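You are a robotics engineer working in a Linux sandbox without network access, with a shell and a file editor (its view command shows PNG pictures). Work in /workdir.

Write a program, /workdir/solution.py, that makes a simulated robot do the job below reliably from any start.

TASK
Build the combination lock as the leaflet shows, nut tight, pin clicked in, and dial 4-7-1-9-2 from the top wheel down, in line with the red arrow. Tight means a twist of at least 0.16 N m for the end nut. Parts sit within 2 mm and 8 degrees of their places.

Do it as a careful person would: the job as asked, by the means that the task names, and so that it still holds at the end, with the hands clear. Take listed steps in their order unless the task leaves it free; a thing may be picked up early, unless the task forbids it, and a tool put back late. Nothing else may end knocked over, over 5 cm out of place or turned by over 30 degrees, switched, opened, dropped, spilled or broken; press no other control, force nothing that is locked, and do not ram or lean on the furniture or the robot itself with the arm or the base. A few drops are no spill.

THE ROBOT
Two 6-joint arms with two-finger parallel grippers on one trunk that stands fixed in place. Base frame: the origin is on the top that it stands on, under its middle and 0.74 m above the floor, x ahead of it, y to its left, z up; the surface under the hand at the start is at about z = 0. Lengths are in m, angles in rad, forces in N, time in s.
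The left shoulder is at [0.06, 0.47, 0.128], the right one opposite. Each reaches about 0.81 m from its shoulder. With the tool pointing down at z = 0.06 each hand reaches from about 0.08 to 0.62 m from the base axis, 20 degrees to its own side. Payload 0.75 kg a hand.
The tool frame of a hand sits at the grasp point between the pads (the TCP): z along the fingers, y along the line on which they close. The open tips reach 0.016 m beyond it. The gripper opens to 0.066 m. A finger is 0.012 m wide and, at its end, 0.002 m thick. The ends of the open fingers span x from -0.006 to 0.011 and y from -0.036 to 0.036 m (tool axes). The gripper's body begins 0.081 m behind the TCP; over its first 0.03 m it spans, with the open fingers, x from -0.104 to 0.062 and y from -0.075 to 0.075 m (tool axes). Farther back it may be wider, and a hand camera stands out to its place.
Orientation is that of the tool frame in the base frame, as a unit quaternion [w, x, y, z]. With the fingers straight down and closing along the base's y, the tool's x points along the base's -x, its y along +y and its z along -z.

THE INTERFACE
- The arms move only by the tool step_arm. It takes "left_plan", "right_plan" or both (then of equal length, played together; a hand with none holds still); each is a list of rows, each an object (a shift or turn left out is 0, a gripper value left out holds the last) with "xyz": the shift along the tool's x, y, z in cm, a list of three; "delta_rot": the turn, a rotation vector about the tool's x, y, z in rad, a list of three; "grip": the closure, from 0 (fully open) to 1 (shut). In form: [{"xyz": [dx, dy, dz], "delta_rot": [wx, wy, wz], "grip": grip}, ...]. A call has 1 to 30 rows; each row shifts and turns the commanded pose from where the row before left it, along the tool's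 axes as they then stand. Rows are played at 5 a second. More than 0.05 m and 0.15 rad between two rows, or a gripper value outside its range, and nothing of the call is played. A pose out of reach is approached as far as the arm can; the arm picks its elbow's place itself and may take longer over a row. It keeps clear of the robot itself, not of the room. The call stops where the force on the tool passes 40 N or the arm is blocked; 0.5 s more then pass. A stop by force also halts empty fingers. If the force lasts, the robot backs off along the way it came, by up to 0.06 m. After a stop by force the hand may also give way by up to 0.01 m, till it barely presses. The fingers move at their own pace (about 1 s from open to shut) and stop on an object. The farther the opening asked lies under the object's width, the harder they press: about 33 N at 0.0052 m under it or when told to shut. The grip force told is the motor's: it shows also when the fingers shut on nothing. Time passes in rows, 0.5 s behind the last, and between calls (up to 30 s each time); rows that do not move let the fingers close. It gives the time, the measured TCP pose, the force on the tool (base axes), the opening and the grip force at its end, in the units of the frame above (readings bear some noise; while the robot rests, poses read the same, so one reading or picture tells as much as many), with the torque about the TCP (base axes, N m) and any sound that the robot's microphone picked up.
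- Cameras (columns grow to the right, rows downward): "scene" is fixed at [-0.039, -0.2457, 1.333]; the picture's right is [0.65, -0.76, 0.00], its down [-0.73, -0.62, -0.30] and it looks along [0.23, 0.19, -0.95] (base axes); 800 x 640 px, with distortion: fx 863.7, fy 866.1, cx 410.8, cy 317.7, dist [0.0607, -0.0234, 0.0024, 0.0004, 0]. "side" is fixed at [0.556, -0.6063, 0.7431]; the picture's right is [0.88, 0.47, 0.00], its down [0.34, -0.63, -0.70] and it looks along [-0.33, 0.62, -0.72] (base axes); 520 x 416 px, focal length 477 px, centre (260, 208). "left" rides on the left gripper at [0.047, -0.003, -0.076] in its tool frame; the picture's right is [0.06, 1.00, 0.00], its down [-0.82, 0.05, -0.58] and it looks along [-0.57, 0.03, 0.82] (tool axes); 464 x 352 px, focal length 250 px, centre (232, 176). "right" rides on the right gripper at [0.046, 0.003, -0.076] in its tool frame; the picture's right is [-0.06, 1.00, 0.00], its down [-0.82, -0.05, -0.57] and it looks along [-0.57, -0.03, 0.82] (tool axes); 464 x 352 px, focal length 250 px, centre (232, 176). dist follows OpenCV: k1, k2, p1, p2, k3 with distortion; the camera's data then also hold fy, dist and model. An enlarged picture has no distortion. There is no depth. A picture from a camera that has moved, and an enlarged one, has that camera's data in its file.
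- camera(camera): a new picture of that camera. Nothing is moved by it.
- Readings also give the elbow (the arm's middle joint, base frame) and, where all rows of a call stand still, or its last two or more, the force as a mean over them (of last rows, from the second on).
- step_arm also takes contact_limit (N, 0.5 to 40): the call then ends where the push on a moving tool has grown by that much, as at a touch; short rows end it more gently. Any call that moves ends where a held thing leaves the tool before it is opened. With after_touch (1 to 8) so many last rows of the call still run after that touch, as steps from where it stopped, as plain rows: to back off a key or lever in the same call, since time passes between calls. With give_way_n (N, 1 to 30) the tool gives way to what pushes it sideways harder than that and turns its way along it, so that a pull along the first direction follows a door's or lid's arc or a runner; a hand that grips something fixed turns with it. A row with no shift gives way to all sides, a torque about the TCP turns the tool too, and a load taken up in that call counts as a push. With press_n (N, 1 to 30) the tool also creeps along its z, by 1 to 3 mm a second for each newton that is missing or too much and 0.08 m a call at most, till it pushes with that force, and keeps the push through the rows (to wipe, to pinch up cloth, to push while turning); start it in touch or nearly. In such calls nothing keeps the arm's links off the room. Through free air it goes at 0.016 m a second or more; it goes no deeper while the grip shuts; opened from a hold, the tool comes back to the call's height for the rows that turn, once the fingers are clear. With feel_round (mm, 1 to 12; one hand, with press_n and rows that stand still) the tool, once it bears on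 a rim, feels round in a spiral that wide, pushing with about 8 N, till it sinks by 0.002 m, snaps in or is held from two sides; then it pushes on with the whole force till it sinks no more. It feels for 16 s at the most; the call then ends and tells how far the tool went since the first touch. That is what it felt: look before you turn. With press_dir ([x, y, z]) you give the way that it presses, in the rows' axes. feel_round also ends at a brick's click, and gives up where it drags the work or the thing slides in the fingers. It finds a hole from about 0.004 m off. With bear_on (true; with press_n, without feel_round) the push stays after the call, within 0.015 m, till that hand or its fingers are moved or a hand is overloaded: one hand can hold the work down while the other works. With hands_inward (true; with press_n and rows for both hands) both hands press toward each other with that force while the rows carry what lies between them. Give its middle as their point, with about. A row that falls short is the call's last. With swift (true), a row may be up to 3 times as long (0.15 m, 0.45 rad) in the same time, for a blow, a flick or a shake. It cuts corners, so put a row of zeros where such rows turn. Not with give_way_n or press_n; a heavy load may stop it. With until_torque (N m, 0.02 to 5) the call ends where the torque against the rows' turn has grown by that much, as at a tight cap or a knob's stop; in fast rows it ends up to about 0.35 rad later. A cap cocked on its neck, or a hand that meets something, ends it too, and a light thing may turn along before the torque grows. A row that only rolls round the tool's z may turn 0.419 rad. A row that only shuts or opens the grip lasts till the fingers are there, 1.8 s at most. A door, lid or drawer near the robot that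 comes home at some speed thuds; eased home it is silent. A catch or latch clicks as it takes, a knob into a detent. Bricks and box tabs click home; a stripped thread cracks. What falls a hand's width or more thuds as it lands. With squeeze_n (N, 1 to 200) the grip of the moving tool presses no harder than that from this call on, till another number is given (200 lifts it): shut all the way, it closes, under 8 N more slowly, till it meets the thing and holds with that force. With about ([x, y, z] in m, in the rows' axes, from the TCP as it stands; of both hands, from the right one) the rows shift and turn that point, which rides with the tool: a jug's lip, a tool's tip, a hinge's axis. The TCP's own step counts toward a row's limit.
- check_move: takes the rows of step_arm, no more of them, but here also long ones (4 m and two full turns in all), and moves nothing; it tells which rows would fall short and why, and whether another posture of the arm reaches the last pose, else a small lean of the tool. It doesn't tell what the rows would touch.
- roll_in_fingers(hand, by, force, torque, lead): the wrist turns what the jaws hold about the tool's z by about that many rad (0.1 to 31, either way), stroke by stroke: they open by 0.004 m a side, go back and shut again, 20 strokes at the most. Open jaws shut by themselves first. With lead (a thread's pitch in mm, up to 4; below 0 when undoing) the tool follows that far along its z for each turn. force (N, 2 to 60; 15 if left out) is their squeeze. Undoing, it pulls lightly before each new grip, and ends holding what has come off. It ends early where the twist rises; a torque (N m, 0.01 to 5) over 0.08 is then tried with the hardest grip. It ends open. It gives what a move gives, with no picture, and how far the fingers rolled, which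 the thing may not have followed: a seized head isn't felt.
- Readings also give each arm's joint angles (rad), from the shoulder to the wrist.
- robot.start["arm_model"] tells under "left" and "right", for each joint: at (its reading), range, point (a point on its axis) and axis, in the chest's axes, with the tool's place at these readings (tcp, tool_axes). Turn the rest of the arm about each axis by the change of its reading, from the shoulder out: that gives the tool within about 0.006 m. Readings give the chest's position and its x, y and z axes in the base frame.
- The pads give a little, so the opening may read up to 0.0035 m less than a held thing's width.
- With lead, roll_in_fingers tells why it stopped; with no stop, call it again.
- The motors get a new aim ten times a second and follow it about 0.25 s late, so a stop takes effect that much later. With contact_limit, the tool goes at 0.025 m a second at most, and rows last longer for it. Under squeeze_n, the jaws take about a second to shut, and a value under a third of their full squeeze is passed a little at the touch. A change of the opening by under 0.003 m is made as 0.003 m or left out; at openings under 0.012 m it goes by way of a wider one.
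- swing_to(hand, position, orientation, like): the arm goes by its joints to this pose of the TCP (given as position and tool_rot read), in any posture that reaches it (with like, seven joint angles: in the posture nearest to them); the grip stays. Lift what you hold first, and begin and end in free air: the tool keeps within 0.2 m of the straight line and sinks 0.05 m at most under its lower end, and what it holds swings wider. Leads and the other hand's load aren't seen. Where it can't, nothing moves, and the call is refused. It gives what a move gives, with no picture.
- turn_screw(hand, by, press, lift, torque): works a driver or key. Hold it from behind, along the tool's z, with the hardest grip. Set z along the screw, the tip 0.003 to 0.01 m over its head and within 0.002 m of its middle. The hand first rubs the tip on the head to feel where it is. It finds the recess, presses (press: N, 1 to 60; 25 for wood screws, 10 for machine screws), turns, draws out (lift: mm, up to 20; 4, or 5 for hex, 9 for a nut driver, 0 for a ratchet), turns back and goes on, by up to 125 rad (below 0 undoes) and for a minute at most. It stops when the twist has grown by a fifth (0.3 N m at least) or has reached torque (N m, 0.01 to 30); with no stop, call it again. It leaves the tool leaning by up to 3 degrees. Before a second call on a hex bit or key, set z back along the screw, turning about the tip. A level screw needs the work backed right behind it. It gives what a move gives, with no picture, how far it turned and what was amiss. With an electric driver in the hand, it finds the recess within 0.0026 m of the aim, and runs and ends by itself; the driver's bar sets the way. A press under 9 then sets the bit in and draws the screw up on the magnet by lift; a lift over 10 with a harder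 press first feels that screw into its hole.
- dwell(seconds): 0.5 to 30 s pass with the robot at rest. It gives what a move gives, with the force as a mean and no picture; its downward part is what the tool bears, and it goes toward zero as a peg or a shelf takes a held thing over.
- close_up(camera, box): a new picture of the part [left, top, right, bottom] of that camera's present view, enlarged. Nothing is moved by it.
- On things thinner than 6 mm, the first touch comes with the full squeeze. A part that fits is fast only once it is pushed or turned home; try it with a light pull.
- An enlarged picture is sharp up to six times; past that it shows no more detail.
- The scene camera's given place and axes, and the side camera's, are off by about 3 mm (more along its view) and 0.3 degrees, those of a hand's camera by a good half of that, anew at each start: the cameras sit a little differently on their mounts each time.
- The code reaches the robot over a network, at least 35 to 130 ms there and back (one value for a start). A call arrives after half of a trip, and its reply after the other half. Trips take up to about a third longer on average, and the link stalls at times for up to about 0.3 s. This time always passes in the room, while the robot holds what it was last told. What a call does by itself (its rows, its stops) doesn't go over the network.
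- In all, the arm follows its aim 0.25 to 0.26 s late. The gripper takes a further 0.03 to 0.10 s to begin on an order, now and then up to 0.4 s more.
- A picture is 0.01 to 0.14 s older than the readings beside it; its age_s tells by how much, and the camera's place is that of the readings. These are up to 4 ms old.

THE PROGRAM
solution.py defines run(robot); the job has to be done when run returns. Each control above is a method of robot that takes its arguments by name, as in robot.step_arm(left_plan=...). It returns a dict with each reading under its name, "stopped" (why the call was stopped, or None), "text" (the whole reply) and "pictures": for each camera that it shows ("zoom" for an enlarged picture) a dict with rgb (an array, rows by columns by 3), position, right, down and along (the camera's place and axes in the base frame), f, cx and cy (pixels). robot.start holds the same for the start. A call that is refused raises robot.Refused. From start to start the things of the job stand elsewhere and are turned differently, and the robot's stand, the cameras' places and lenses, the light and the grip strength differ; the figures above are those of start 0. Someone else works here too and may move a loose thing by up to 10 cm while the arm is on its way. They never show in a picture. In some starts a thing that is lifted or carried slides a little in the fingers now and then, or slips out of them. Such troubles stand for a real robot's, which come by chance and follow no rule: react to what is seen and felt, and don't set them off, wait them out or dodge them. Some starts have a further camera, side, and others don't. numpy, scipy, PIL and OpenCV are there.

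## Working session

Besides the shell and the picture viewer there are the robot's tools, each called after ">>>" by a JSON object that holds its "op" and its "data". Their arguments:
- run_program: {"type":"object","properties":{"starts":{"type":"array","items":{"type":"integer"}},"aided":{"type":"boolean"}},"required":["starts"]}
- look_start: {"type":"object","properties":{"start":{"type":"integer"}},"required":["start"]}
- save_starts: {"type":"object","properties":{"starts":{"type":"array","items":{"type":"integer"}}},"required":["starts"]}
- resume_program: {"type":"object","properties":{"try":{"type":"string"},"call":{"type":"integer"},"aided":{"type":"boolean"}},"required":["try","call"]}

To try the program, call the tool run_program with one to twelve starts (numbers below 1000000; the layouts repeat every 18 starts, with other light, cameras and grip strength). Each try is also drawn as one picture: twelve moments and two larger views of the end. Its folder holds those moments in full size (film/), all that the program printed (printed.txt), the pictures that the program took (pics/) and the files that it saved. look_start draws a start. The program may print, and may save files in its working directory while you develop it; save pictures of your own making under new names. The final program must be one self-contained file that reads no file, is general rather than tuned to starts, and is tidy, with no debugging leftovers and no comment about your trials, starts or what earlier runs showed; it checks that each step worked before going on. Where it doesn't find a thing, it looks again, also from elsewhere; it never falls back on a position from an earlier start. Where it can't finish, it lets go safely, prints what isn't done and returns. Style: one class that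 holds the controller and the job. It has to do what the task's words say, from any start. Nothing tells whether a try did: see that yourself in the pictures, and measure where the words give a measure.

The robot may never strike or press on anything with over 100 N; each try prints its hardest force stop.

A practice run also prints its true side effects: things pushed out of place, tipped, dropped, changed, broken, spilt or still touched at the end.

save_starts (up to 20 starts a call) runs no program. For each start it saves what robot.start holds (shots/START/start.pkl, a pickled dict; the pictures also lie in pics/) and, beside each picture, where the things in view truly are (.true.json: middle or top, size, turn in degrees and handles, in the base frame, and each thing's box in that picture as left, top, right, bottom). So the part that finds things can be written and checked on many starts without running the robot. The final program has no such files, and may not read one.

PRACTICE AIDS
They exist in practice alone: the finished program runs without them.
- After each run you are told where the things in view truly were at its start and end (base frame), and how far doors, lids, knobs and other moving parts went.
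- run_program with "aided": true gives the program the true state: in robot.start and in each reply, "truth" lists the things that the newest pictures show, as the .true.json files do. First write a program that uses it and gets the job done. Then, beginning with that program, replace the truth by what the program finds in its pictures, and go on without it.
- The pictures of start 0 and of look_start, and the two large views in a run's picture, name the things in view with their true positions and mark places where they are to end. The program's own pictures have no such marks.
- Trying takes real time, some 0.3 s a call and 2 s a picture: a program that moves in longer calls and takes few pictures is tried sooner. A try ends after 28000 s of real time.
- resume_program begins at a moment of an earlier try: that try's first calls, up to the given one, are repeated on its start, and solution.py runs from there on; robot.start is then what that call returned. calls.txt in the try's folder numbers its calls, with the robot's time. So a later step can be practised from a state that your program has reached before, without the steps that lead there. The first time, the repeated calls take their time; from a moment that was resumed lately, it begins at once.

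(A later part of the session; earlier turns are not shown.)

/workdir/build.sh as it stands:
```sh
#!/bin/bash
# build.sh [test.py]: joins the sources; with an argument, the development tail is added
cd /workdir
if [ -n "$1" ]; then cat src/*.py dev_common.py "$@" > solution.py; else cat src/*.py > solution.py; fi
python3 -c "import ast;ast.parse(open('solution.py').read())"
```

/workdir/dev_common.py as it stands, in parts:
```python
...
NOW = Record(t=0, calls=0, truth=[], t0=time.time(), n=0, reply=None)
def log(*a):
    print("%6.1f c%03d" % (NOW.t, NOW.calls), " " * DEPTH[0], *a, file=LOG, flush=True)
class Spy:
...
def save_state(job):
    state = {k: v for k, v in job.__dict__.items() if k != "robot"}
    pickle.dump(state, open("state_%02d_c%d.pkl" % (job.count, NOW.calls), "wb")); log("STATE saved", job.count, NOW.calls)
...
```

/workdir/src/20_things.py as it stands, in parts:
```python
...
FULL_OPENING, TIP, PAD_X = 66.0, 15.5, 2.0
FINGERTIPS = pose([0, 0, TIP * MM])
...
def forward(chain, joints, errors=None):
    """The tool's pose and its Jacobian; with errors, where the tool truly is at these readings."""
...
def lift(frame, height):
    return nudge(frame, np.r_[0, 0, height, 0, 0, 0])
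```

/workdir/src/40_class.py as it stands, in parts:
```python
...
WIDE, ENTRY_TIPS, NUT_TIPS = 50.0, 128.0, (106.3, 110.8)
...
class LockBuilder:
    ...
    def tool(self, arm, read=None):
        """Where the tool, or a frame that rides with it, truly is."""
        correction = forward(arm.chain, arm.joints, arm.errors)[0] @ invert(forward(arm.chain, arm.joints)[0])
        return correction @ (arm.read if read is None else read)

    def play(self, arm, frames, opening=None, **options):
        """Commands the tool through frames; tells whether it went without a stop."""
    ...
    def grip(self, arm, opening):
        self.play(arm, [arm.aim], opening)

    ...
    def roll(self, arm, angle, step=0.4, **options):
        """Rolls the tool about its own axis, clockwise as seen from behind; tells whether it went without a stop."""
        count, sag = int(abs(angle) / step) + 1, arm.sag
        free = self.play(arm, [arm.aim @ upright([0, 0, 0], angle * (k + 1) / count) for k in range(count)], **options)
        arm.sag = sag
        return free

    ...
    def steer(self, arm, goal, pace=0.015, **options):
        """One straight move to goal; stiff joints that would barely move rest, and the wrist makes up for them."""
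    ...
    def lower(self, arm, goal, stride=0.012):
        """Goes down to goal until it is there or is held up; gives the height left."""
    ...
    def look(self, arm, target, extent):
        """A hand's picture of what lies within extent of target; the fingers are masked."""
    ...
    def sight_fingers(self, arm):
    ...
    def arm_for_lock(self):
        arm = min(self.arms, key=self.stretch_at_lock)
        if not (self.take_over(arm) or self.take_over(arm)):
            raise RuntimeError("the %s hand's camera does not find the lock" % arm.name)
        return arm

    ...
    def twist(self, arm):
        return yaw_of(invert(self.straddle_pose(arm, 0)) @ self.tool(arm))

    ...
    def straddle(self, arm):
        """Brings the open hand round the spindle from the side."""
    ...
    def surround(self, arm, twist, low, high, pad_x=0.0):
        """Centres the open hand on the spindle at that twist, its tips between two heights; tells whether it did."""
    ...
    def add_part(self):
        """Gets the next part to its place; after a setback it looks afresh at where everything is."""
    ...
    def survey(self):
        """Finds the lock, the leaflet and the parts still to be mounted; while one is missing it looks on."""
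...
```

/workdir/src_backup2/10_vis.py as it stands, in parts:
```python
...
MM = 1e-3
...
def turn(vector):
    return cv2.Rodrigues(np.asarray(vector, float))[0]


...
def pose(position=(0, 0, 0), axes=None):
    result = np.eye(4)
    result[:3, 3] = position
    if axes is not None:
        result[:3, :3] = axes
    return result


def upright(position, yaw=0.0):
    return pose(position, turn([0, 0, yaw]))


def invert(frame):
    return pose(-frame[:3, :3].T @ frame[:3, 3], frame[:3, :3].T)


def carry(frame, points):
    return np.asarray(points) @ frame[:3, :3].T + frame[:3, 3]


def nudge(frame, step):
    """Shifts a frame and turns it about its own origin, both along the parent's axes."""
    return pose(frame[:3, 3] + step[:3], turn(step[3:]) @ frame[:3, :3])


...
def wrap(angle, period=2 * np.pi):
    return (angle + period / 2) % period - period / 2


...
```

```bash
cd /workdir && for s in 37 42 44 45 47 48 51 52 53; do n=$(grep -n "DONE 12" runs/022_start$s/log.txt | cut -d: -f1); echo -n "$s single: "; head -n $n runs/022_start$s/log.txt | grep "grip -> None gap 3[23]" | awk '{printf("%s ",$7)}' | cut -c1-70 | tr -d '\n'; echo -n " | stack: "; tail -n +$n runs/022_start$s/log.txt | grep "grip -> None gap 3" | awk '{printf("%s ",$7)}' | cut -c1-60; done; for s in 51 44 47; do echo == $s; n=$(grep -n "DONE 12" runs/022_start$s/log.txt | cut -d: -f1); tail -n +$n runs/022_start$s/log.txt | grep -B2 -A2 "grip -> None gap 3" | grep -v "surround\|^--" | cut -c1-175 | sed 's/, .stopped in.*//' | head -24; done
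```

```text
37 single: 32.8 32.5 32.8 32.5 32.8 32.8 32.5  | stack: 33.0 33.0 33.0 33.0 33.0 33.3 33.3 33.3 33.3 32.8 33.3 33.3 
42 single: 32.7 32.9 32.4 32.4 32.9 32.4  | stack: 32.9 32.9 32.9 32.7 32.9 32.9 32.4 32.9 32.9 32.9 32.9 32.7 
44 single: 32.8 32.8 32.8 32.8 32.8 32.8  | stack: 32.8 32.8 32.8 32.8 32.8 32.8 32.8 32.8 33.1 33.1 32.8 33.1 
45 single: 33.0 32.8 32.5 32.5 32.8 32.5  | stack: 33.2 33.0 33.2 33.2 33.2 33.2 33.2 33.2 33.2 33.2 33.2 33.2 
47 single: 32.8 32.5 32.8 32.8 32.6 32.3  | stack: 32.9 32.9 32.9 32.9 32.9 32.9 32.9 32.9 32.9 32.9 32.9 32.9 
48 single: 32.8 32.8 32.8 32.8 32.8 32.4  | stack: 32.8 32.8 32.8 32.8 32.8 32.8 32.8 32.8 32.8 32.8 32.8 32.8 
51 single: 32.8 32.8 32.8 32.8 32.8 32.8  | stack: 32.8 32.8 32.8 32.8 32.8 32.8 32.8 32.8 32.8 32.8 32.8 32.8 
52 single: 32.8 32.8 32.8 32.8 32.8 32.8 32.8  | stack: 32.8 32.8 32.8 32.8 32.8 32.8 32.8 32.8 32.8 32.8 32.8 32.8 
53 single: 32.8 32.8 32.8 32.5 32.5 32.8 32.8 32.5  | stack: 33.0 32.8 33.0 33.0 33.0 33.0 32.8 33.0 33.0 33.0 33.0 33.0 
== 51
 768.4 c690     roll -> True -0.02 twist -0.295 torque -0.129 F [-2.5  4.8  3. ] gap 50.3 [216.1 23.6 64.2]
 769.6 c691    grip -> None gap 32.8 z 64.2
 771.4 c692    roll -> True 0.59 twist 0.269 torque 0.462 F [-1.1 -0.5  5. ] gap 33.1 [215.0 22.8 64.0]
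 772.3 c693    grip -> None gap 49.9 z 64.5
 801.5 c719     roll -> True 0.03 twist -0.271 torque 0.101 F [-3.7  6.8  5.7] gap 49.9 [216.3 23.5 64.4]
 802.7 c720    grip -> None gap 32.8 z 64.0
 804.5 c721        !! step_arm {'stopped': 'stopped in row 4 (left hand): the torque grew by the amount asked; the commanded pose is now the measured one'
 804.5 c721    roll -> False 0.57 twist 0.245 torque 0.199 F [ 0.2 -0.8  1.7] gap 32.8 [215.0 24.9 64.5]
 835.7 c749     steer -> True z 64.5 miss [-0.1  0.3 -0.1  0.2  0.3 -0. ] sag [-1 -2 -1 -5  5 11] F [ 0.6 -1.5  0.3] gap 49.9
 836.7 c750    grip -> None gap 32.8 z 64.5
 838.1 c751    roll -> True 0.55 twist 0.256 torque 0.620 F [-0.1 -0.5  1. ] gap 33.1 [214.8 25.2 64.3]
 839.1 c752    grip -> None gap 49.9 z 64.6
 869.4 c779     roll -> True -0.01 twist -0.283 torque -0.084 F [ 2.1 -4.8  2.2] gap 49.9 [215.9 24.1 66.5]
 870.5 c780    grip -> None gap 32.8 z 66.5
 871.9 c781    roll -> True 0.58 twist 0.274 torque 0.448 F [-1.9  1.3  0. ] gap 32.8 [215.5 24.3 66.4]
 872.9 c782    grip -> None gap 49.5 z 66.5
 903.3 c809     steer -> True z 64.4 miss [-0.5  0.3 -0.   0.2  0.2 -0.5] sag [-1 -5  3 -3  3  6] F [-0.6 -0.1  0.8] gap 49.5
 904.5 c810    grip -> None gap 32.8 z 64.4
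 906.4 c811    roll -> True 0.54 twist 0.253 torque 0.454 F [ 0.7 -5.4  1.4] gap 33.1 [215.6 22.5 64.5]
 907.4 c812    grip -> None gap 49.9 z 64.4
 938.3 c840     steer -> True z 64.4 miss [ 0.3 -0.7  0.  -0.2  0.  -0.4] sag [-3 -3  3 -1  5  6] F [ 0.7 -3.8  0.7] gap 49.9
 939.5 c841    grip -> None gap 32.8 z 64.4
 941.2 c842        !! step_arm {'stopped': 'stopped in row 4 (left hand): the torque grew by the amount asked; the commanded pose is now the measured one'
 941.2 c842    roll -> False 0.56 twist 0.234 torque 0.206 F [-0.1  0.6  0. ] gap 33.1 [215.1 24.9 64.5]
== 44
 738.5 c674     roll -> True -0.02 twist -1.515 torque -0.138 F [-0.3 -0.1  0.5] gap 50.3 [262.5 -131.3 65.7]
 739.8 c675    grip -> None gap 32.8 z 65.7
 744.0 c676        !! step_arm {'stopped': 'stopped in row 9 (right hand): the torque grew by the amount asked; the commanded pose is now the measured one'
 744.0 c676    roll -> False 3.03 twist -0.380 torque 0.044 F [0.9 2.2 0.2] gap 32.8 [262.8 -134.9 65.7]
 776.6 c703     roll -> True -0.03 twist -1.490 torque -0.149 F [4.6 5.9 1.5] gap 49.9 [263.3 -131.3 65.5]
 777.9 c704    grip -> None gap 32.8 z 65.5
 785.8 c705    roll -> True 2.95 twist 1.446 torque 0.224 F [ 2.4  4.3 -0.7] gap 33.1 [260.1 -131.0 65.8]
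 787.2 c706    grip -> None gap 49.9 z 65.8
 824.2 c740     steer -> True z 65.3 miss [ 0.6  0.5  0.3 -0.1 -0.3  0.2] sag [ 1 -6  5  1 -1 11] F [1.  1.7 1.6] gap 49.9
 825.4 c741    grip -> None gap 32.8 z 65.3
 829.9 c742        !! step_arm {'stopped': 'stopped in row 13 (right hand): the torque grew by the amount asked; the commanded pose is now the measured one'
 829.9 c742    roll -> False 2.99 twist 0.225 torque -0.038 F [0.  0.4 0.5] gap 32.8 [261.3 -134.3 65.7]
 864.0 c773     steer -> True z 65.3 miss [-0.5  0.1  0.1  0.   0.   0.2] sag [ 0 -1 -3  3 -2  2] F [ 0.7  1.2 -0.5] gap 49.5
 865.2 c774    grip -> None gap 32.8 z 65.4
 870.5 c775        !! step_arm {'stopped': 'stopped in row 13 (right hand): the torque grew by the amount asked; the commanded pose is now the measured one'
 870.5 c775    roll -> False 3.10 twist 0.187 torque -0.021 F [-1.8 -1.9  0.1] gap 32.8 [261.7 -133.9 65.6]
 901.0 c802     roll -> True -0.03 twist -1.520 torque -0.109 F [ 0.3 -0.3  1.2] gap 49.9 [263.5 -131.7 65.2]
 903.0 c803    grip -> None gap 32.8 z 65.3
 907.0 c804        !! step_arm {'stopped': 'stopped in row 9 (right hand): the torque grew by the amount asked; the commanded pose is now the measured one'
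 907.0 c804    roll -> False 3.05 twist -0.332 torque -0.032 F [-0.4  0.  -0.2] gap 32.8 [262.8 -134.4 65.3]
 942.1 c834     steer -> True z 65.4 miss [-0.1  0.  -0.1 -0.  -0.2 -0. ] sag [ 2 -4  4  3 -5  9] F [1.6 2.  0.9] gap 49.9
 943.3 c835    grip -> None gap 32.8 z 65.4
 951.8 c836    roll -> True 3.02 twist 1.496 torque 0.358 F [0.8 2.4 0.4] gap 33.1 [259.8 -130.7 65.8]
 952.8 c837    grip -> None gap 49.9 z 65.7
== 47
 715.5 c626     steer -> True z 65.5 miss [ 0.1 -0.6  0.2 -0.2 -0.1 -0.1] sag [ 2 -2  2 -3  7  0] F [ 1.7 -3.7  1.7] gap 50.4
 716.7 c627    grip -> None gap 32.9 z 65.5
 718.4 c628        !! step_arm {'stopped': 'stopped in row 5 (left hand): the torque grew by the amount asked; the commanded pose is now the measured one'
 718.4 c628    roll -> False 1.30 twist -0.124 torque 0.140 F [-1.8  2.7  0.3] gap 33.0 [312.3 28.0 65.8]
 746.9 c655     roll -> True -0.02 twist -0.555 torque -0.088 F [-5.3  9.2  6.8] gap 50.0 [313.9 25.8 65.5]
 748.1 c656    grip -> None gap 32.9 z 65.5
 749.6 c657        !! step_arm {'stopped': 'stopped in row 4 (left hand): the torque grew by the amount asked; the commanded pose is now the measured one'
 749.6 c657    roll -> False 1.12 twist -0.169 torque 0.082 F [-0.5  0.8  1.3] gap 33.0 [313.6 25.0 65.5]
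 778.2 c684     steer -> True z 65.3 miss [-0.3  0.7 -0.1  0.5 -0.1  0.2] sag [-1 -4  4  2  0 -6] F [ 4.6 -8.8  3.1] gap 50.1
 779.4 c685    grip -> None gap 32.9 z 65.3
 781.0 c686        !! step_arm {'stopped': 'stopped in row 5 (left hand): the torque grew by the amount asked; the commanded pose is now the measured one'
 781.0 c686    roll -> False 1.11 twist -0.134 torque 0.123 F [-2.8  5.2  0.7] gap 32.9 [312.0 27.9 65.4]
 809.7 c713     roll -> True 0.02 twist -0.544 torque 0.117 F [-3.1  3.4  8.1] gap 49.8 [314.0 26.1 65.6]
 810.7 c714    grip -> None gap 32.9 z 65.5
 812.3 c715        !! step_arm {'stopped': 'stopped in row 4 (left hand): the torque grew by the amount asked; the commanded pose is now the measured one'
 812.3 c715    roll -> False 1.10 twist -0.136 torque 0.249 F [-1.1  2.4  1.9] gap 33.0 [312.5 27.4 65.4]
 840.6 c741     roll -> True 0.02 twist -0.546 torque 0.160 F [-2.3  2.5  6.1] gap 50.0 [313.9 26.2 65.1]
 841.8 c742    grip -> None gap 32.9 z 65.1
 843.4 c743        !! step_arm {'stopped': 'stopped in row 5 (left hand): the torque grew by the amount asked; the commanded pose is now the measured one'
 843.4 c743    roll -> False 1.11 twist -0.107 torque 0.091 F [-2.3  3.3  2.4] gap 32.8 [311.8 28.1 65.1]
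 872.6 c771     steer -> True z 66.1 miss [-0.1 -0.  -0.   0.2 -0.3  0.2] sag [-2 -3 -1 -1 11 -6] F [ 0.9 -1.7 -0.9] gap 49.7
 873.8 c772    grip -> None gap 32.9 z 66.2
 875.4 c773        !! step_arm {'stopped': 'stopped in row 5 (left hand): the torque grew by the amount asked; the commanded pose is now the measured one'
 875.4 c773    roll -> False 1.11 twist -0.079 torque 0.002 F [-2.2  3.   0. ] gap 32.8 [311.7 29.2 66.4]
```

View /workdir/runs/022_start51/film.png

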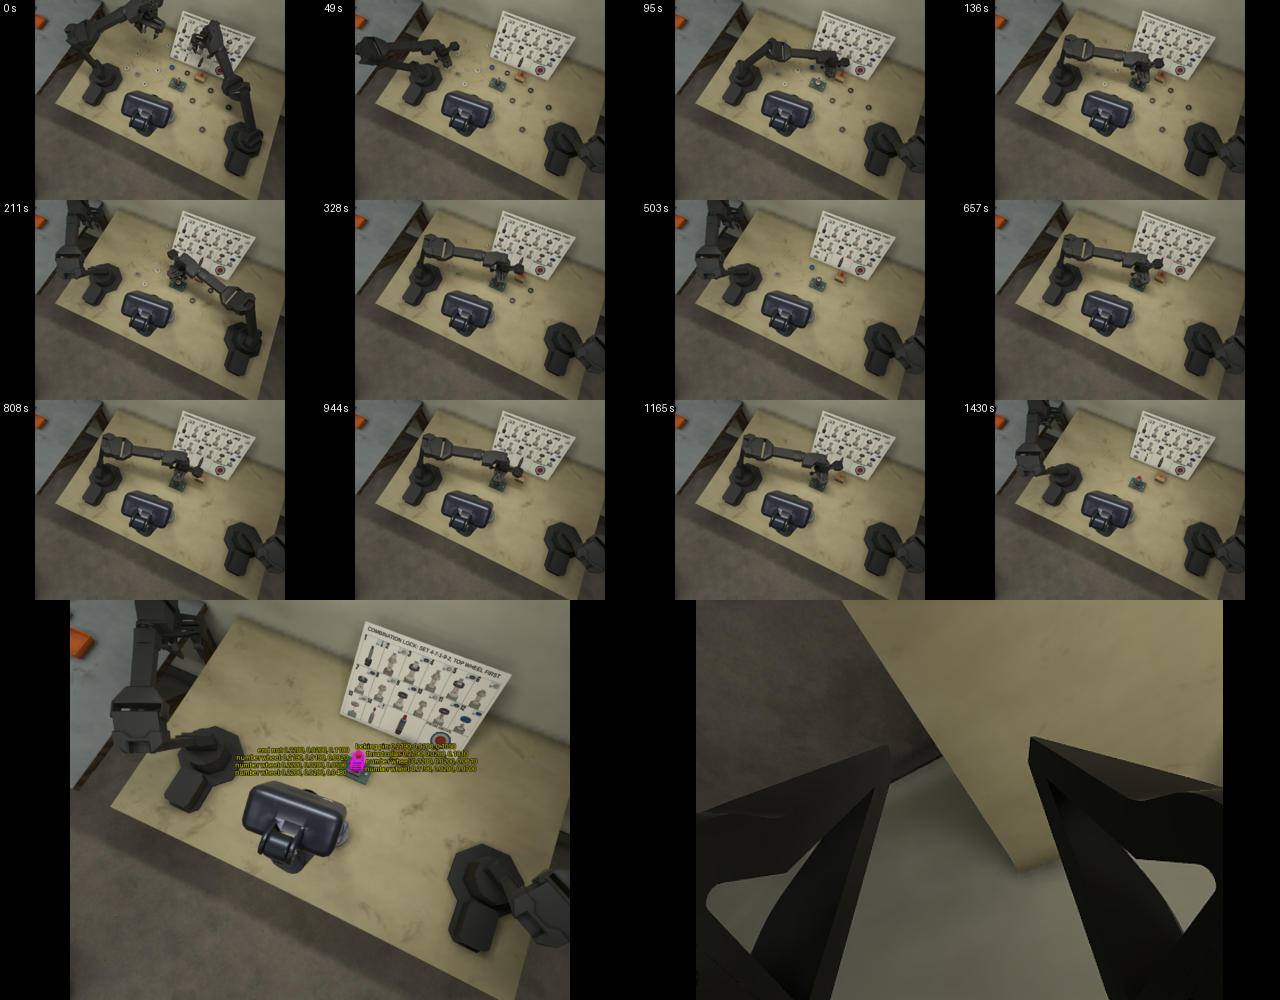

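```bash
cd /workdir && sed '/^def run(robot)/,$d' t8.py > t8_base.py && cat > x_common.py <<'EOF'
def yaws(job, arm):
    job.look(arm, carry(arm.lock, [0, 0, 0.06]), 0.09)
    near = [t for t in sorted(NOW.truth, key=lambda t: t["centre"][2]) if np.linalg.norm(np.array(t["centre"][:2]) - job.lock[:2, 3]) < 0.03]
    return (np.array([t["yaw"] for t in near if t["name"] == "number wheel"]), [(t["yaw"], t["tilt"]) for t in near if t["name"] == "wheel hub"][:2], [t["tilt"] for t in near if t["name"] == "number wheel"][:2])
def trial(job, arm, name, tips, angle, step, pre=None, profile=False, **options):
    job.straddle(arm)
    ok = job.surround(arm, -angle / 2, tips - 1, tips + 1)
    before = yaws(job, arm)[0]
    job.grip(arm, 0); p0, t0 = job.tool(arm), job.twist(arm)
    if pre: pre(job, arm)
    prof = []
    if profile:
        for _ in range(int(abs(angle) / step)):
            job.roll(arm, np.sign(angle) * step * 0.999, **options); prof.append("%.0f" % (100 * arm.torque))
    else: job.roll(arm, angle, step, **options)
    T, gap, drift, turned = arm.torque, arm.gap, (job.tool(arm)[:3, 3] - p0[:3, 3]) * 1e3, np.degrees(job.twist(arm) - t0)
    mid = yaws(job, arm)
    job.grip(arm, WIDE)
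    after = yaws(job, arm)[0]
    log("XP %-9s ok %d z %.1f hand %.0f wheels %s from %s T %.2f gap %.1f drift %s hubs %s tilt %s %s" % (name, ok, p0[2, 3] * 1e3 - TIP, turned, -wrap(after - before, 360).round() if len(after) == len(before) else after, before, T, gap, drift.round(1), mid[1], mid[2], " ".join(prof)))
def shove(x, y, z):
    def pre(job, arm):
        job.play(arm, [nudge(arm.aim, np.r_[x * MM, y * MM, z * MM, 0, 0, 0])])
    return pre
def relax(job, arm):
    job.play(arm, [forward(arm.chain, arm.joints + arm.sag)[0]])
EOF
cat > x1.py <<'EOF'
def run(robot):
    job = LockBuilder(Spy(robot))
    try:
        job.survey()
        for arm in job.arms: job.sight_fingers(arm)
        while job.count < 4:
            job.add_part(); job.count += 1
        arm = job.arm_for_lock(); save_state(job)
        for tips in (56.5, 45.5, 50):
            trial(job, arm, "profile", tips, 0.9, 0.04, profile=True)
            trial(job, arm, "slow", tips, -2.0, 0.08)
            trial(job, arm, "fast", tips, 2.0, 0.4)
            trial(job, arm, "relax", tips, -2.0, 0.15, relax)
            trial(job, arm, "shove", tips, 2.0, 0.15, shove(0, 5, 0))
            trial(job, arm, "down", tips, -2.0, 0.15, shove(0, 0, -5))
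    except Exception: log(traceback.format_exc()); print(traceback.format_exc())
    log("real time", time.time() - NOW.t0)
EOF
./build.sh t8_base.py x_common.py x1.py; grep -v "^ *\[" runs/022_start38/log.txt | tail -22 | cut -c1-260; cat runs/022_start50/log.txt | cut -c1-260
```

```text
  36.4 c045     travel -> True z 162.0 miss [ 0.3 -2.  -1.4 -0.4 -0.   0.3] sag [-2 -6  0  8  2 -7] F [ 4.1 12.1  1. ] gap 65.9
  36.4 c046     sight_lock -> [213.4 22.8 0.1] sup 0.89/239 0.89/239 d005 res [-0.11 -0.   -0.14 -0.02  0.06  0.04] local [ 0.09  0.02  0.09  0.01 -0.05 -0.02]
  39.4 c048     travel -> True z 145.3 miss [ 0.8  0.6 -2.2  0.2  0.2  0.1] sag [ -6  -2   1  26  -6 -25] F [3.3 8.1 0.5] gap 65.9
  39.4 c049     sight_lock -> [213.4 22.6 0.1] sup 0.74/198 0.74/198 d006 res [-0.05  0.08 -0.04  0.23 -0.12  0.15] local [ 0.07 -0.13  0.13 -0.11  0.06 -0.01]
  42.8 c051     travel -> True z 146.7 miss [ 1.7 -1.1  3.8 -0.1 -1.2 -1.1] sag [-2 -7 -2  9 -1 -8] F [ -4.7 -13.7  -3.7] gap 65.9
  42.8 c052     sight_lock -> [213.5 22.6 0.1] sup 0.92/254 0.92/254 d007 res [-0.2   0.12 -0.16 -0.01  0.13 -0.  ] local [ 0.18 -0.11  0.1   0.   -0.11  0.  ]
  42.8 c052    pick right hub True
  42.8 c052     hover right hub True
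  46.5 c054      travel -> True z 53.3 miss [ 0.1 -1.1 -0.2 -0.1  0.2 -0.6] sag [ -4 -10   5  12  -4  -2] F [-0.1  2.   3.6] gap 36.0
  46.5 c054     hover -> cost 0.01 
  46.5 c055     sight_part -> False sup 0.05/118 d008 res [-0.2   0.12 -0.16 -0.01  0.13 -0.  ] [100.0 64.6 0.0] yaw 31.8
  46.5 c055    pick -> False 
  46.5 c055   empty_hands
  46.5 c055   survey
  46.5 c055    park left 0.4500
  46.5 c055    park right 0.4500
  46.5 c055     travel -> False z 53.3 miss [ 141.8 -625.5  192.2    0.2    0.1 -116.4] sag [ -4 -10   5  12  -4  -2] F [-0.1  2.   3.6] gap 36.0
  46.5 c055  empty_hands
  46.5 c055  park left
  46.5 c055  park right
  46.5 c055   travel -> False z 53.3 miss [ 141.8 -625.5  192.2    0.2    0.1 -116.4] sag [ -4 -10   5  12  -4  -2] F [-0.1  2.   3.6] gap 36.0
  46.5 c055  real time 82.71902823448181
   0.0 c000  survey
   0.0 c000   park left 0.4500
   0.0 c000    travel -> False z 267.8 miss [-134.8  261.1  -22.3   -1.6    0.1  -62.2] sag [0 0 0 0 0 0] F [ 0.2 -1.2 -1.6] gap 66.0
   0.0 c000  empty_hands
   0.0 c000  park left
   0.0 c000   travel -> False z 267.8 miss [-134.8  261.1  -22.3   -1.6    0.1  -62.2] sag [0 0 0 0 0 0] F [ 0.2 -1.2 -1.6] gap 66.0
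   0.0 c000  real time 0.07345390319824219
```

>>> {"op": "run_program", "data": {"starts": [37,44,51], "aided": true}}

```text
start 37: the program ran to its end; ended at 404 s after 453 calls; force stops 0; side effects: none; picture: runs/023_start37/film.png
truly, at the start (base frame, m): wheel hub middle [0.194, 0.034, 0.006], turned -9.0 degrees; number wheel middle [0.146, 0.095, 0.004], turned 43.0 degrees; wheel hub middle [0.503, 0.388, 0.006], turned 142.0 degrees; number wheel middle [0.237, 0.119, 0.004], turned 125.0 degrees; wheel hub middle [0.44, 0.122, 0.006], turned 160.0 degrees; number wheel middle [0.436, 0.026, 0.004], turned -63.0 degrees; wheel hub middle [0.356, 0.018, 0.006], turned -70.0 degrees; number wheel middle [0.249, -0.162, 0.004], turned 12.0 degrees; wheel hub middle [0.278, 0.506, 0.006], turned 160.0 degrees; number wheel middle [0.256, -0.038, 0.004], turned -51.0 degrees; thrust collar middle [0.235, 0.179, 0.004], turned 7.0 degrees; end nut middle [0.239, 0.372, 0.005], turned 124.0 degrees; locking pin middle [0.36, -0.088, 0.044], turned -79.0 degrees; combination lock body middle [0.318, 0.12, 0.063], turned -90.0 degrees; pin stand middle [0.36, -0.088, 0.017], turned -79.0 degrees; combination lock leaflet middle [0.587, 0.068, 0.133], turned -93.0 degrees
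truly, at the end (base frame, m): wheel hub middle [0.194, 0.034, 0.006], turned -9.0 degrees; number wheel middle [0.319, 0.12, 0.048], turned 68.0 degrees; wheel hub middle [0.319, 0.12, 0.058], turned 91.0 degrees; number wheel middle [0.319, 0.12, 0.059], turned -80.0 degrees; wheel hub middle [0.44, 0.122, 0.006], turned 160.0 degrees; number wheel middle [0.436, 0.026, 0.004], turned -63.0 degrees; wheel hub middle [0.356, 0.018, 0.006], turned -70.0 degrees; number wheel middle [0.249, -0.162, 0.004], turned 12.0 degrees; wheel hub middle [0.319, 0.12, 0.047], turned 93.0 degrees; number wheel middle [0.256, -0.038, 0.004], turned -51.0 degrees; thrust collar middle [0.235, 0.179, 0.004], turned 7.0 degrees; end nut middle [0.239, 0.372, 0.005], turned 124.0 degrees; locking pin middle [0.36, -0.088, 0.044], turned -79.0 degrees; combination lock body middle [0.318, 0.12, 0.063], turned -89.0 degrees; pin stand middle [0.36, -0.088, 0.017], turned -79.0 degrees; combination lock leaflet middle [0.587, 0.068, 0.133], turned -93.0 degrees

start 44: the program ran to its end; ended at 446 s after 468 calls; force stops 0; side effects: none; picture: runs/023_start44/film.png
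truly, at the start (base frame, m): wheel hub middle [0.012, 0.128, 0.006], turned 13.0 degrees; number wheel middle [0.161, -0.093, 0.004], turned -138.0 degrees; wheel hub middle [0.175, -0.027, 0.006], turned -130.0 degrees; number wheel middle [0.226, -0.449, 0.004], turned -162.0 degrees; wheel hub middle [0.316, -0.017, 0.006], turned -64.0 degrees; number wheel middle [0.347, -0.155, 0.004], turned -145.0 degrees; wheel hub middle [0.097, 0.109, 0.006], turned -120.0 degrees; number wheel middle [0.229, -0.244, 0.004], turned -173.0 degrees; wheel hub middle [0.336, 0.068, 0.006], turned -167.0 degrees; number wheel middle [0.179, -0.177, 0.004], turned 29.0 degrees; thrust collar middle [0.41, -0.172, 0.004], turned -95.0 degrees; end nut middle [0.293, 0.191, 0.005], turned -178.0 degrees; locking pin middle [0.307, -0.299, 0.044], turned -58.0 degrees; pin stand middle [0.307, -0.299, 0.017], turned -58.0 degrees; combination lock body middle [0.268, -0.13, 0.063], turned -90.0 degrees
truly, at the end (base frame, m): wheel hub middle [0.012, 0.128, 0.006], turned 13.0 degrees; number wheel middle [0.161, -0.093, 0.004], turned -138.0 degrees; wheel hub middle [0.27, -0.13, 0.058], turned -86.0 degrees; number wheel middle [0.27, -0.13, 0.059], turned -118.0 degrees; wheel hub middle [0.27, -0.13, 0.047], turned -87.0 degrees; number wheel middle [0.347, -0.155, 0.004], turned -145.0 degrees; wheel hub middle [0.097, 0.109, 0.006], turned -120.0 degrees; number wheel middle [0.229, -0.244, 0.004], turned -173.0 degrees; wheel hub middle [0.336, 0.068, 0.006], turned -167.0 degrees; number wheel middle [0.27, -0.129, 0.048], turned -56.0 degrees; thrust collar middle [0.41, -0.172, 0.004], turned -95.0 degrees; end nut middle [0.293, 0.191, 0.005], turned -178.0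 degrees; locking pin middle [0.307, -0.299, 0.044], turned -58.0 degrees; combination lock body middle [0.268, -0.13, 0.063], turned -89.0 degrees; pin stand middle [0.307, -0.299, 0.017], turned -58.0 degrees; combination lock leaflet middle [0.547, -0.126, 0.133], turned -90.0 degrees

start 51: the program ran to its end; ended at 494 s after 573 calls; force stops 0; side effects: none; picture: runs/023_start51/film.png
truly, at the start (base frame, m): wheel hub middle [0.313, 0.365, 0.006], turned 79.0 degrees; number wheel middle [0.275, -0.191, 0.004], turned 136.0 degrees; wheel hub middle [0.464, 0.198, 0.006], turned 60.0 degrees; number wheel middle [0.017, -0.232, 0.004], turned -4.0 degrees; wheel hub middle [0.258, 0.183, 0.006], turned 43.0 degrees; number wheel middle [0.216, -0.333, 0.004], turned 125.0 degrees; wheel hub middle [0.184, 0.38, 0.006], turned -112.0 degrees; number wheel middle [0.325, -0.005, 0.004], turned -128.0 degrees; wheel hub middle [0.132, 0.219, 0.006], turned 161.0 degrees; number wheel middle [0.161, -0.11, 0.004], turned -15.0 degrees; thrust collar middle [0.32, 0.105, 0.004], turned 104.0 degrees; end nut middle [0.175, 0.296, 0.005], turned 90.0 degrees; locking pin middle [0.326, -0.096, 0.044], turned -93.0 degrees; combination lock leaflet middle [0.483, -0.058, 0.133], turned -90.0 degrees; pin stand middle [0.326, -0.096, 0.017], turned -93.0 degrees; combination lock body middle [0.218, 0.02, 0.063], turned -90.0 degrees
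truly, at the end (base frame, m): wheel hub middle [0.22, 0.02, 0.058], turned 94.0 degrees; number wheel middle [0.275, -0.191, 0.004], turned 136.0 degrees; wheel hub middle [0.464, 0.198, 0.006], turned 60.0 degrees; number wheel middle [0.22, 0.019, 0.059], turned -119.0 degrees; wheel hub middle [0.258, 0.183, 0.006], turned 43.0 degrees; number wheel middle [0.216, -0.333, 0.004], turned 125.0 degrees; wheel hub middle [0.22, 0.02, 0.047], turned 94.0 degrees; number wheel middle [0.22, 0.019, 0.048], turned -134.0 degrees; wheel hub middle [0.132, 0.219, 0.006], turned 161.0 degrees; number wheel middle [0.161, -0.11, 0.004], turned -15.0 degrees; thrust collar middle [0.32, 0.105, 0.004], turned 104.0 degrees; end nut middle [0.175, 0.296, 0.005], turned 90.0 degrees; locking pin middle [0.326, -0.096, 0.044], turned -93.0 degrees; combination lock body middle [0.218, 0.02, 0.063], turned -90.0 degrees; pin stand middle [0.326, -0.096, 0.017], turned -93.0 degrees; combination lock leaflet middle [0.483, -0.058, 0.133], turned -90.0 degrees
```

```bash
cd /workdir; for s in 37 44 51; do echo == $s; grep "XP\|real time\|STATE" runs/023_start$s/log.txt | cut -c14-290; done
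```

```text
== 37
STATE saved 0 80
STATE saved 1 113
STATE saved 2 147
STATE saved 3 177
STATE saved 4 177
XP profile   ok 1 z 56.6 hand 49 wheels [ 1. 17.] from [ 73. 125.] T 0.30 gap 32.8 drift [ 0.2  0.9 -0.2] hubs [(88.0, 0), (75.0, 0)] tilt [0, 0] 14 12 13 11 14 15 15 12 12 13 13 11 21 31 34 31 39 38 42 37 39 30
XP slow      ok 1 z 56.1 hand -82 wheels [  1. -16.] from [ 72. 108.] T 0.08 gap 0.0 drift [-12.9   2.4   4. ] hubs [(90.0, 8), (93.0, 8)] tilt [8, 8] 
XP fast      ok 1 z 55.7 hand 113 wheels [  3. -43.] from [ 72. 122.] T -0.09 gap 0.0 drift [ 8.3 13.9  2.5] hubs [(86.0, 7), (86.0, 7)] tilt [7, 7] 
XP relax     ok 1 z 56.4 hand -113 wheels [ -0. -35.] from [ 69. 165.] T 0.09 gap 0.0 drift [-15.8  -7.6   2.8] hubs [(87.0, 7), (90.0, 7)] tilt [7, 7] 
XP shove     ok 1 z 55.6 hand 110 wheels [-7.  4.] from [  69. -160.] T -0.07 gap 0.0 drift [ 9.5 15.2  0.8] hubs [(87.0, 6), (87.0, 6)] tilt [6, 6] 
XP down      ok 1 z 57.1 hand -99 wheels [  1. -42.] from [  76. -164.] T 0.08 gap 0.0 drift [-16.3  -4.2   1.3] hubs [(93.0, 7), (93.0, 7)] tilt [7, 7] 
XP profile   ok 1 z 44.8 hand 49 wheels [-2. 29.] from [  74. -121.] T 0.36 gap 31.9 drift [-1.5  4.4 -0.1] hubs [(74.0, 1), (87.0, 1)] tilt [1, 1] 9 8 20 11 8 22 27 31 37 37 27 35 43 37 44 50 45 43 41 37 52 36
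XP slow      ok 1 z 44.6 hand -114 wheels [-32. -77.] from [  76. -150.] T -0.10 gap 29.7 drift [-9.2 -2.  -0.2] hubs [(96.0, 3), (95.0, 4)] tilt [3, 5] 
XP fast      ok 1 z 44.6 hand 113 wheels [ 2. 26.] from [108. -73.] T 0.20 gap 25.8 drift [ 4.8 10.9 -0.3] hubs [(80.0, 5), (85.0, 5)] tilt [5, 4] 
XP relax     ok 1 z 45.0 hand -113 wheels [  7. -79.] from [106. -99.] T -0.14 gap 26.9 drift [-11.6  -3.5  -0.4] hubs [(100.0, 5), (96.0, 5)] tilt [5, 5] 
XP shove     ok 1 z 45.2 hand 113 wheels [-1. 46.] from [ 99. -20.] T -0.08 gap 0.0 drift [11.3 18.3  1.5] hubs [(87.0, 6), (87.0, 6)] tilt [6, 6] 
XP down      ok 0 z 46.8 hand -114 wheels [ -0. -76.] from [100. -66.] T -0.27 gap 33.3 drift [ 1.6  0.1 -0.8] hubs [(104.0, 0), (100.0, 0)] tilt [0, 0] 
XP profile   ok 1 z 50.0 hand 50 wheels [-3. 40.] from [100.  10.] T 0.22 gap 33.0 drift [-0.2 -0.5 -0. ] hubs [(78.0, 0), (85.0, 0)] tilt [0, 1] 11 17 17 23 28 25 27 19 20 17 25 25 28 31 24 24 26 24 23 19 19 22
XP slow      ok 1 z 49.7 hand -113 wheels [4. 2.] from [103. -30.] T -0.01 gap 0.0 drift [-19.4  -5.9   0.2] hubs [(93.0, 7), (90.0, 7)] tilt [7, 7] 
XP fast      ok 1 z 50.1 hand 113 wheels [28. 98.] from [ 99. -32.] T 0.19 gap 33.0 drift [ 0.9  2.1 -0.3] hubs [(76.0, 1), (85.0, 0)] tilt [1, 0] 
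XP relax     ok 1 z 49.6 hand -113 wheels [ -3. -60.] from [  71. -130.] T 0.12 gap 12.3 drift [-17.2  -5.6  -1.2] hubs [(94.0, 7), (91.0, 7)] tilt [7, 7] 
XP shove     ok 1 z 49.4 hand 114 wheels [112. 113.] from [ 74. -70.] T 0.11 gap 32.8 drift [0.2 1.4 0. ] hubs [(82.0, 0), (85.0, 0)] tilt [1, 1] 
XP down      ok 1 z 50.9 hand -113 wheels [-106. -103.] from [-38. 177.] T -0.18 gap 33.0 drift [ 1.  -0.2 -0. ] hubs [(100.0, 1), (98.0, 1)] tilt [2, 1] 
real time 1252.9314680099487
== 44
STATE saved 0 83
STATE saved 1 136
STATE saved 2 165
STATE saved 3 195
STATE saved 4 195
XP profile   ok 1 z 55.1 hand 49 wheels [-2.  2.] from [   4. -115.] T 0.46 gap 32.8 drift [-0.5 -0.1 -0.2] hubs [(-90.0, 0), (-108.0, 0)] tilt [0, 0] 8 14 12 19 13 15 13 14 15 14 17 21 21 24 37 43 40 42 33 41 45 46
XP slow      ok 1 z 57.8 hand -115 wheels [   1. -116.] from [   6. -117.] T -0.10 gap 32.8 drift [-1.2 -1.   0.6] hubs [(-88.0, 0), (-88.0, 0)] tilt [0, 1] 
XP fast      ok 1 z 54.7 hand 113 wheels [ 3. 13.] from [ 5. -1.] T 0.11 gap 16.8 drift [-13.9   2.2   1.8] hubs [(-90.0, 5), (-102.0, 5)] tilt [5, 5] 
XP relax     ok 1 z 56.1 hand -106 wheels [  2. -28.] from [  2. -14.] T 0.08 gap 0.0 drift [ 10.3 -13.5   3. ] hubs [(-92.0, 7), (-86.0, 7)] tilt [7, 7] 
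XP shove     ok 1 z 56.8 hand 112 wheels [-1. 33.] from [ 1. 16.] T -0.11 gap 0.0 drift [-15.5   6.9   1.5] hubs [(-90.0, 8), (-93.0, 8)] tilt [8, 8] 
XP down      ok 1 z 57.0 hand -106 wheels [  7. -26.] from [  2. -17.] T 0.13 gap 0.0 drift [  9.7 -14.    0.5] hubs [(-91.0, 7), (-87.0, 7)] tilt [7, 7] 
XP profile   ok 1 z 44.7 hand 49 wheels [ 9. -8.] from [-5.  9.] T 0.33 gap 32.8 drift [-0.   0.1  0.1] hubs [(-105.0, 0), (-95.0, 0)] tilt [0, 0] 11 11 15 12 15 14 18 20 14 28 29 29 37 37 38 43 36 38 31 39 29 33
XP slow      ok 1 z 45.0 hand -110 wheels [  2. -16.] from [-14.  17.] T 0.12 gap 0.0 drift [ 12.3 -17.9   1.7] hubs [(-86.0, 7), (-86.0, 7)] tilt [7, 7] 
XP fast      ok 1 z 44.2 hand 113 wheels [ 6. 64.] from [-16.  33.] T 0.16 gap 28.9 drift [-8.7  0.1 -0.3] hubs [(-101.0, 3), (-92.0, 4)] tilt [3, 4] 
XP relax     ok 1 z 45.1 hand -114 wheels [ -2. -27.] from [-22. -31.] T -0.18 gap 30.0 drift [ 4.7 -6.7  0.2] hubs [(-79.0, 4), (-85.0, 4)] tilt [4, 6] 
XP shove     ok 1 z 45.3 hand 113 wheels [-0. 74.] from [-20.  -4.] T 0.13 gap 30.0 drift [-8.5  1.7  1.8] hubs [(-101.0, 5), (-91.0, 5)] tilt [5, 6] 
XP down      ok 1 z 46.4 hand -113 wheels [ -1. -48.] from [-20. -78.] T -0.09 gap 29.6 drift [ 3.9 -6.9 -1.3] hubs [(-78.0, 4), (-86.0, 4)] tilt [4, 7] 
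XP profile   ok 1 z 49.9 hand 49 wheels [-4. 27.] from [-19. -30.] T 0.31 gap 32.8 drift [-0.3 -0.7 -0.1] hubs [(-104.0, 0), (-95.0, 0)] tilt [0, 0] 10 13 13 17 18 19 22 23 24 31 41 34 33 33 36 36 46 29 38 37 41 31
XP slow      ok 1 z 49.7 hand -114 wheels [-16. -75.] from [-15. -57.] T -0.19 gap 32.4 drift [ 2.  -4.7 -0.4] hubs [(-80.0, 1), (-81.0, 1)] tilt [1, 1] 
XP fast      ok 1 z 49.3 hand 114 wheels [ 11. 110.] from [ 1. 18.] T 0.27 gap 33.1 drift [ 0.6 -1.   0.3] hubs [(-104.0, 0), (-93.0, 0)] tilt [0, 0] 
XP relax     ok 1 z 49.4 hand -113 wheels [  5. -33.] from [-10. -92.] T 0.02 gap 0.0 drift [ 11.4 -16.5   0.1] hubs [(-86.0, 7), (-86.0, 7)] tilt [7, 7] 
XP shove     ok 1 z 50.6 hand 114 wheels [109. 109.] from [-15. -59.] T 0.11 gap 33.1 drift [0.7 1.9 1.9] hubs [(-96.0, 3), (-94.0, 1)] tilt [1, 1] 
XP down      ok 1 z 50.4 hand -113 wheels [-68. -50.] from [-124. -168.] T -0.23 gap 33.1 drift [-1.3  2.  -0.7] hubs [(-82.0, 0), (-80.0, 1)] tilt [0, 1] 
real time 1378.8895554542542
== 51
STATE saved 0 150
STATE saved 1 188
STATE saved 2 221
STATE saved 3 269
STATE saved 4 271
XP profile   ok 1 z 54.9 hand 49 wheels [ -1. -11.] from [-128.  -49.] T 0.47 gap 32.8 drift [-0.   1.5 -0.1] hubs [(88.0, 0), (71.0, 0)] tilt [0, 0] 12 8 11 15 24 30 40 47 42 33 32 39 37 49 46 34 38 37 42 48 51 47
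XP slow      ok 0 z 58.2 hand -99 wheels [  1. -27.] from [-127.  -38.] T 0.14 gap 0.0 drift [-16.5   3.   -0.4] hubs [(90.0, 8), (93.0, 8)] tilt [8, 8] 
XP fast      ok 1 z 55.6 hand 113 wheels [ -2. -54.] from [-127.  -11.] T 0.02 gap 1.6 drift [11.6 10.6  0.8] hubs [(90.0, 6), (87.0, 6)] tilt [6, 6] 
XP relax     ok 1 z 56.7 hand -92 wheels [  1. -30.] from [-125.   43.] T 0.01 gap 0.0 drift [-13.7   3.8   2.5] hubs [(92.0, 8), (93.0, 8)] tilt [8, 8] 
XP shove     ok 1 z 56.8 hand 89 wheels [-0. -0.] from [-127.   73.] T -0.13 gap 0.0 drift [ 6.4 15.2  0.6] hubs [(89.0, 6), (87.0, 6)] tilt [6, 6] 
XP down      ok 1 z 56.9 hand -108 wheels [  1. -45.] from [-127.   73.] T 0.10 gap 0.0 drift [-17.7  -0.4   1.3] hubs [(90.0, 8), (93.0, 8)] tilt [8, 8] 
XP profile   ok 1 z 45.8 hand 50 wheels [34. 43.] from [-127.  121.] T 0.10 gap 33.1 drift [-1.   0.6 -0.3] hubs [(84.0, 0), (84.0, 0)] tilt [0, 0] 10 11 9 13 12 12 20 21 30 40 42 40 36 45 52 46 16 8 8 11 7 10
XP slow      ok 1 z 46.1 hand -114 wheels [-114. -114.] from [-161.   78.] T -0.05 gap 33.1 drift [-0.5 -0.7  0.5] hubs [(91.0, 1), (91.0, 1)] tilt [1, 1] 
XP fast      ok 1 z 46.5 hand 114 wheels [113. 113.] from [ -47. -168.] T 0.12 gap 33.1 drift [-1.4 -0.9  0.3] hubs [(85.0, 0), (85.0, 0)] tilt [1, 1] 
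XP relax     ok 0 z 46.6 hand -114 wheels [-108. -104.] from [-160.   79.] T -0.09 gap 32.8 drift [-1.7 -0.8  0.1] hubs [(98.0, 0), (92.0, 0)] tilt [0, 1] 
XP shove     ok 0 z 46.5 hand 114 wheels [108. 105.] from [ -52. -177.] T 0.15 gap 33.1 drift [-1.4  1.7  0.7] hubs [(83.0, 4), (87.0, 3)] tilt [3, 2] 
XP down      ok 1 z 45.4 hand -114 wheels [ -91. -109.] from [-160.   78.] T -0.13 gap 32.8 drift [-2.2 -2.1 -0. ] hubs [(98.0, 2), (93.0, 2)] tilt [2, 2] 
XP profile   ok 1 z 49.4 hand 50 wheels [49. 50.] from [ -69. -173.] T 0.09 gap 33.1 drift [ 0.4 -0.8  1.3] hubs [(90.0, 0), (90.0, 0)] tilt [0, 0] 10 9 3 12 9 11 8 10 8 10 7 7 8 10 9 5 11 10 7 10 10 9
XP slow      ok 1 z 51.0 hand -114 wheels [  -3. -114.] from [-118.  137.] T -0.10 gap 32.8 drift [-0.9 -0.5  0.2] hubs [(90.0, 1), (92.0, 1)] tilt [1, 1] 
XP fast      ok 1 z 49.7 hand 114 wheels [111. 112.] from [-115. -109.] T 0.14 gap 33.1 drift [-1.   0.2  0. ] hubs [(83.0, 0), (90.0, 1)] tilt [0, 1] 
XP relax     ok 1 z 49.6 hand -114 wheels [ -92. -100.] from [134. 139.] T -0.08 gap 32.8 drift [-1.1 -0.6 -0.1] hubs [(98.0, 1), (95.0, 1)] tilt [1, 1] 
XP shove     ok 1 z 49.2 hand 114 wheels [112. 109.] from [-134. -121.] T 0.10 gap 32.8 drift [-2.6  1.1  0.8] hubs [(85.0, 3), (85.0, 1)] tilt [3, 1] 
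XP down      ok 1 z 49.8 hand -114 wheels [-112. -111.] from [114. 130.] T -0.16 gap 33.1 drift [-0.7 -1.4 -0.1] hubs [(96.0, 2), (96.0, 2)] tilt [2, 2] 
real time 1398.5999422073364
```

```bash
cd /workdir && cat > x2.py <<'EOF'
def trial2(job, arm, name, way, tips=57, pad=0.0, tilt=(0, 0), squeeze=None, up=0.0, push=None, mode=None, angle=1.15):
    job.straddle(arm)
    ok = job.surround(arm, -way * angle / 2, tips - 1, tips + 1, pad)
    if any(tilt):
        goal = job.tool(arm) @ FINGERTIPS @ pose(axes=turn([tilt[0], tilt[1], 0])) @ invert(FINGERTIPS)
        for _ in range(3): job.steer(arm, goal)
    before = yaws(job, arm)[0]
    if squeeze: job.play(arm, [arm.aim], 0, squeeze_n=squeeze); job.play(arm, [arm.aim] * 4)
    else: job.grip(arm, 0)
    p0 = job.tool(arm)
    for _ in range(6 if up else 0):
        if (job.tool(arm)[2, 3] - p0[2, 3]) * np.sign(up) > abs(up) * MM - 0.2 * MM: break
        job.play(arm, [lift(arm.aim, np.sign(up) * max(1.5, abs(up) / 2) * MM)])
    if push: job.play(arm, [arm.aim @ pose([push[0] * MM, push[1] * MM, 0])])
    p1, t0 = job.tool(arm), job.twist(arm)
    n = 12
    base = [arm.aim @ upright([0, 0, 0], way * angle * (k + 1) / n) for k in range(n)]
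    if mode == "dz": job.play(arm, [lift(f, 0.006 * (-1) ** (k // 1) * (k < n - 1)) for k, f in enumerate(base)])
    elif mode == "dxy": job.play(arm, [f @ pose([0.007 * np.cos(k * np.pi / 2) * (k < n - 1), 0.007 * np.sin(k * np.pi / 2) * (k < n - 1), 0]) for k, f in enumerate(base)])
    elif mode == "wiggle": job.play(arm, [f @ upright([0, 0, 0], -way * 0.3 * j) for f in base for j in (1, 0)])
    elif mode == "swift": job.play(arm, [arm.aim @ upright([0, 0, 0], way * angle)], swift=True)
    elif mode == "give": job.play(arm, base, give_way_n=1)
    else: job.roll(arm, way * angle, 0.1, until_torque=0.2)
    T, gap, drift, turned = arm.torque, arm.gap, (job.tool(arm)[:3, 3] - p1[:3, 3]) * 1e3, np.degrees(job.twist(arm) - t0)
    mid = yaws(job, arm)
    if up > 1: job.lower(arm, lift(job.tool(arm), p0[2, 3] - job.tool(arm)[2, 3]))
    job.play(arm, [arm.aim], WIDE, **({"squeeze_n": 200} if squeeze else {}))
    after = yaws(job, arm)[0]
    log("XP %-9s ok %d z %.1f hand %.0f wheels %s from %s T %.2f gap %.1f moved %s drift %s hubs %s tilt %s" % (name, ok, p0[2, 3] * 1e3 - TIP, turned, -wrap(after - before, 360).round() if len(after) == len(before) else after, before, T, gap, ((p1[:3, 3] - p0[:3, 3]) * 1e3).round(1), drift.round(1), mid[1], mid[2]))
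TRIALS = [("base", {}), ("up.4", dict(up=0.4)), ("up1.5", dict(up=1.5)), ("up4", dict(up=4)), ("top", dict(tips=61.5)), ("pad4", dict(pad=4)), ("pad2", dict(pad=2.2)),
          ("sq15", dict(squeeze=15)), ("x+", dict(push=(8, 0))), ("x-", dict(push=(-8, 0))), ("y+", dict(push=(0, 8))), ("tiltx", dict(tilt=(0.04, 0))), ("tiltx-", dict(tilt=(-0.04, 0))),
          ("dz", dict(mode="dz")), ("dxy", dict(mode="dxy")), ("wiggle", dict(mode="wiggle")), ("swift", dict(mode="swift")), ("give", dict(mode="give")), ("two", dict(tips=52.5)), ("down", dict(up=-1.0))]
def run(robot):
    job = LockBuilder(Spy(robot))
    try:
        job.survey()
        for arm in job.arms: job.sight_fingers(arm)
        while job.count < 4:
            job.add_part(); job.count += 1
        arm = job.arm_for_lock(); save_state(job)
        for name, options in TRIALS:
            for way in (1, -1):
                try: trial2(job, arm, name, way, **options)
                except robot.Refused as e: log("XP refused", name, e); job.grip(arm, WIDE)
    except Exception: log(traceback.format_exc()); print(traceback.format_exc())
    log("real time", time.time() - NOW.t0)
EOF
./build.sh t8_base.py x_common.py x2.py
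```

```text
(no output)
```

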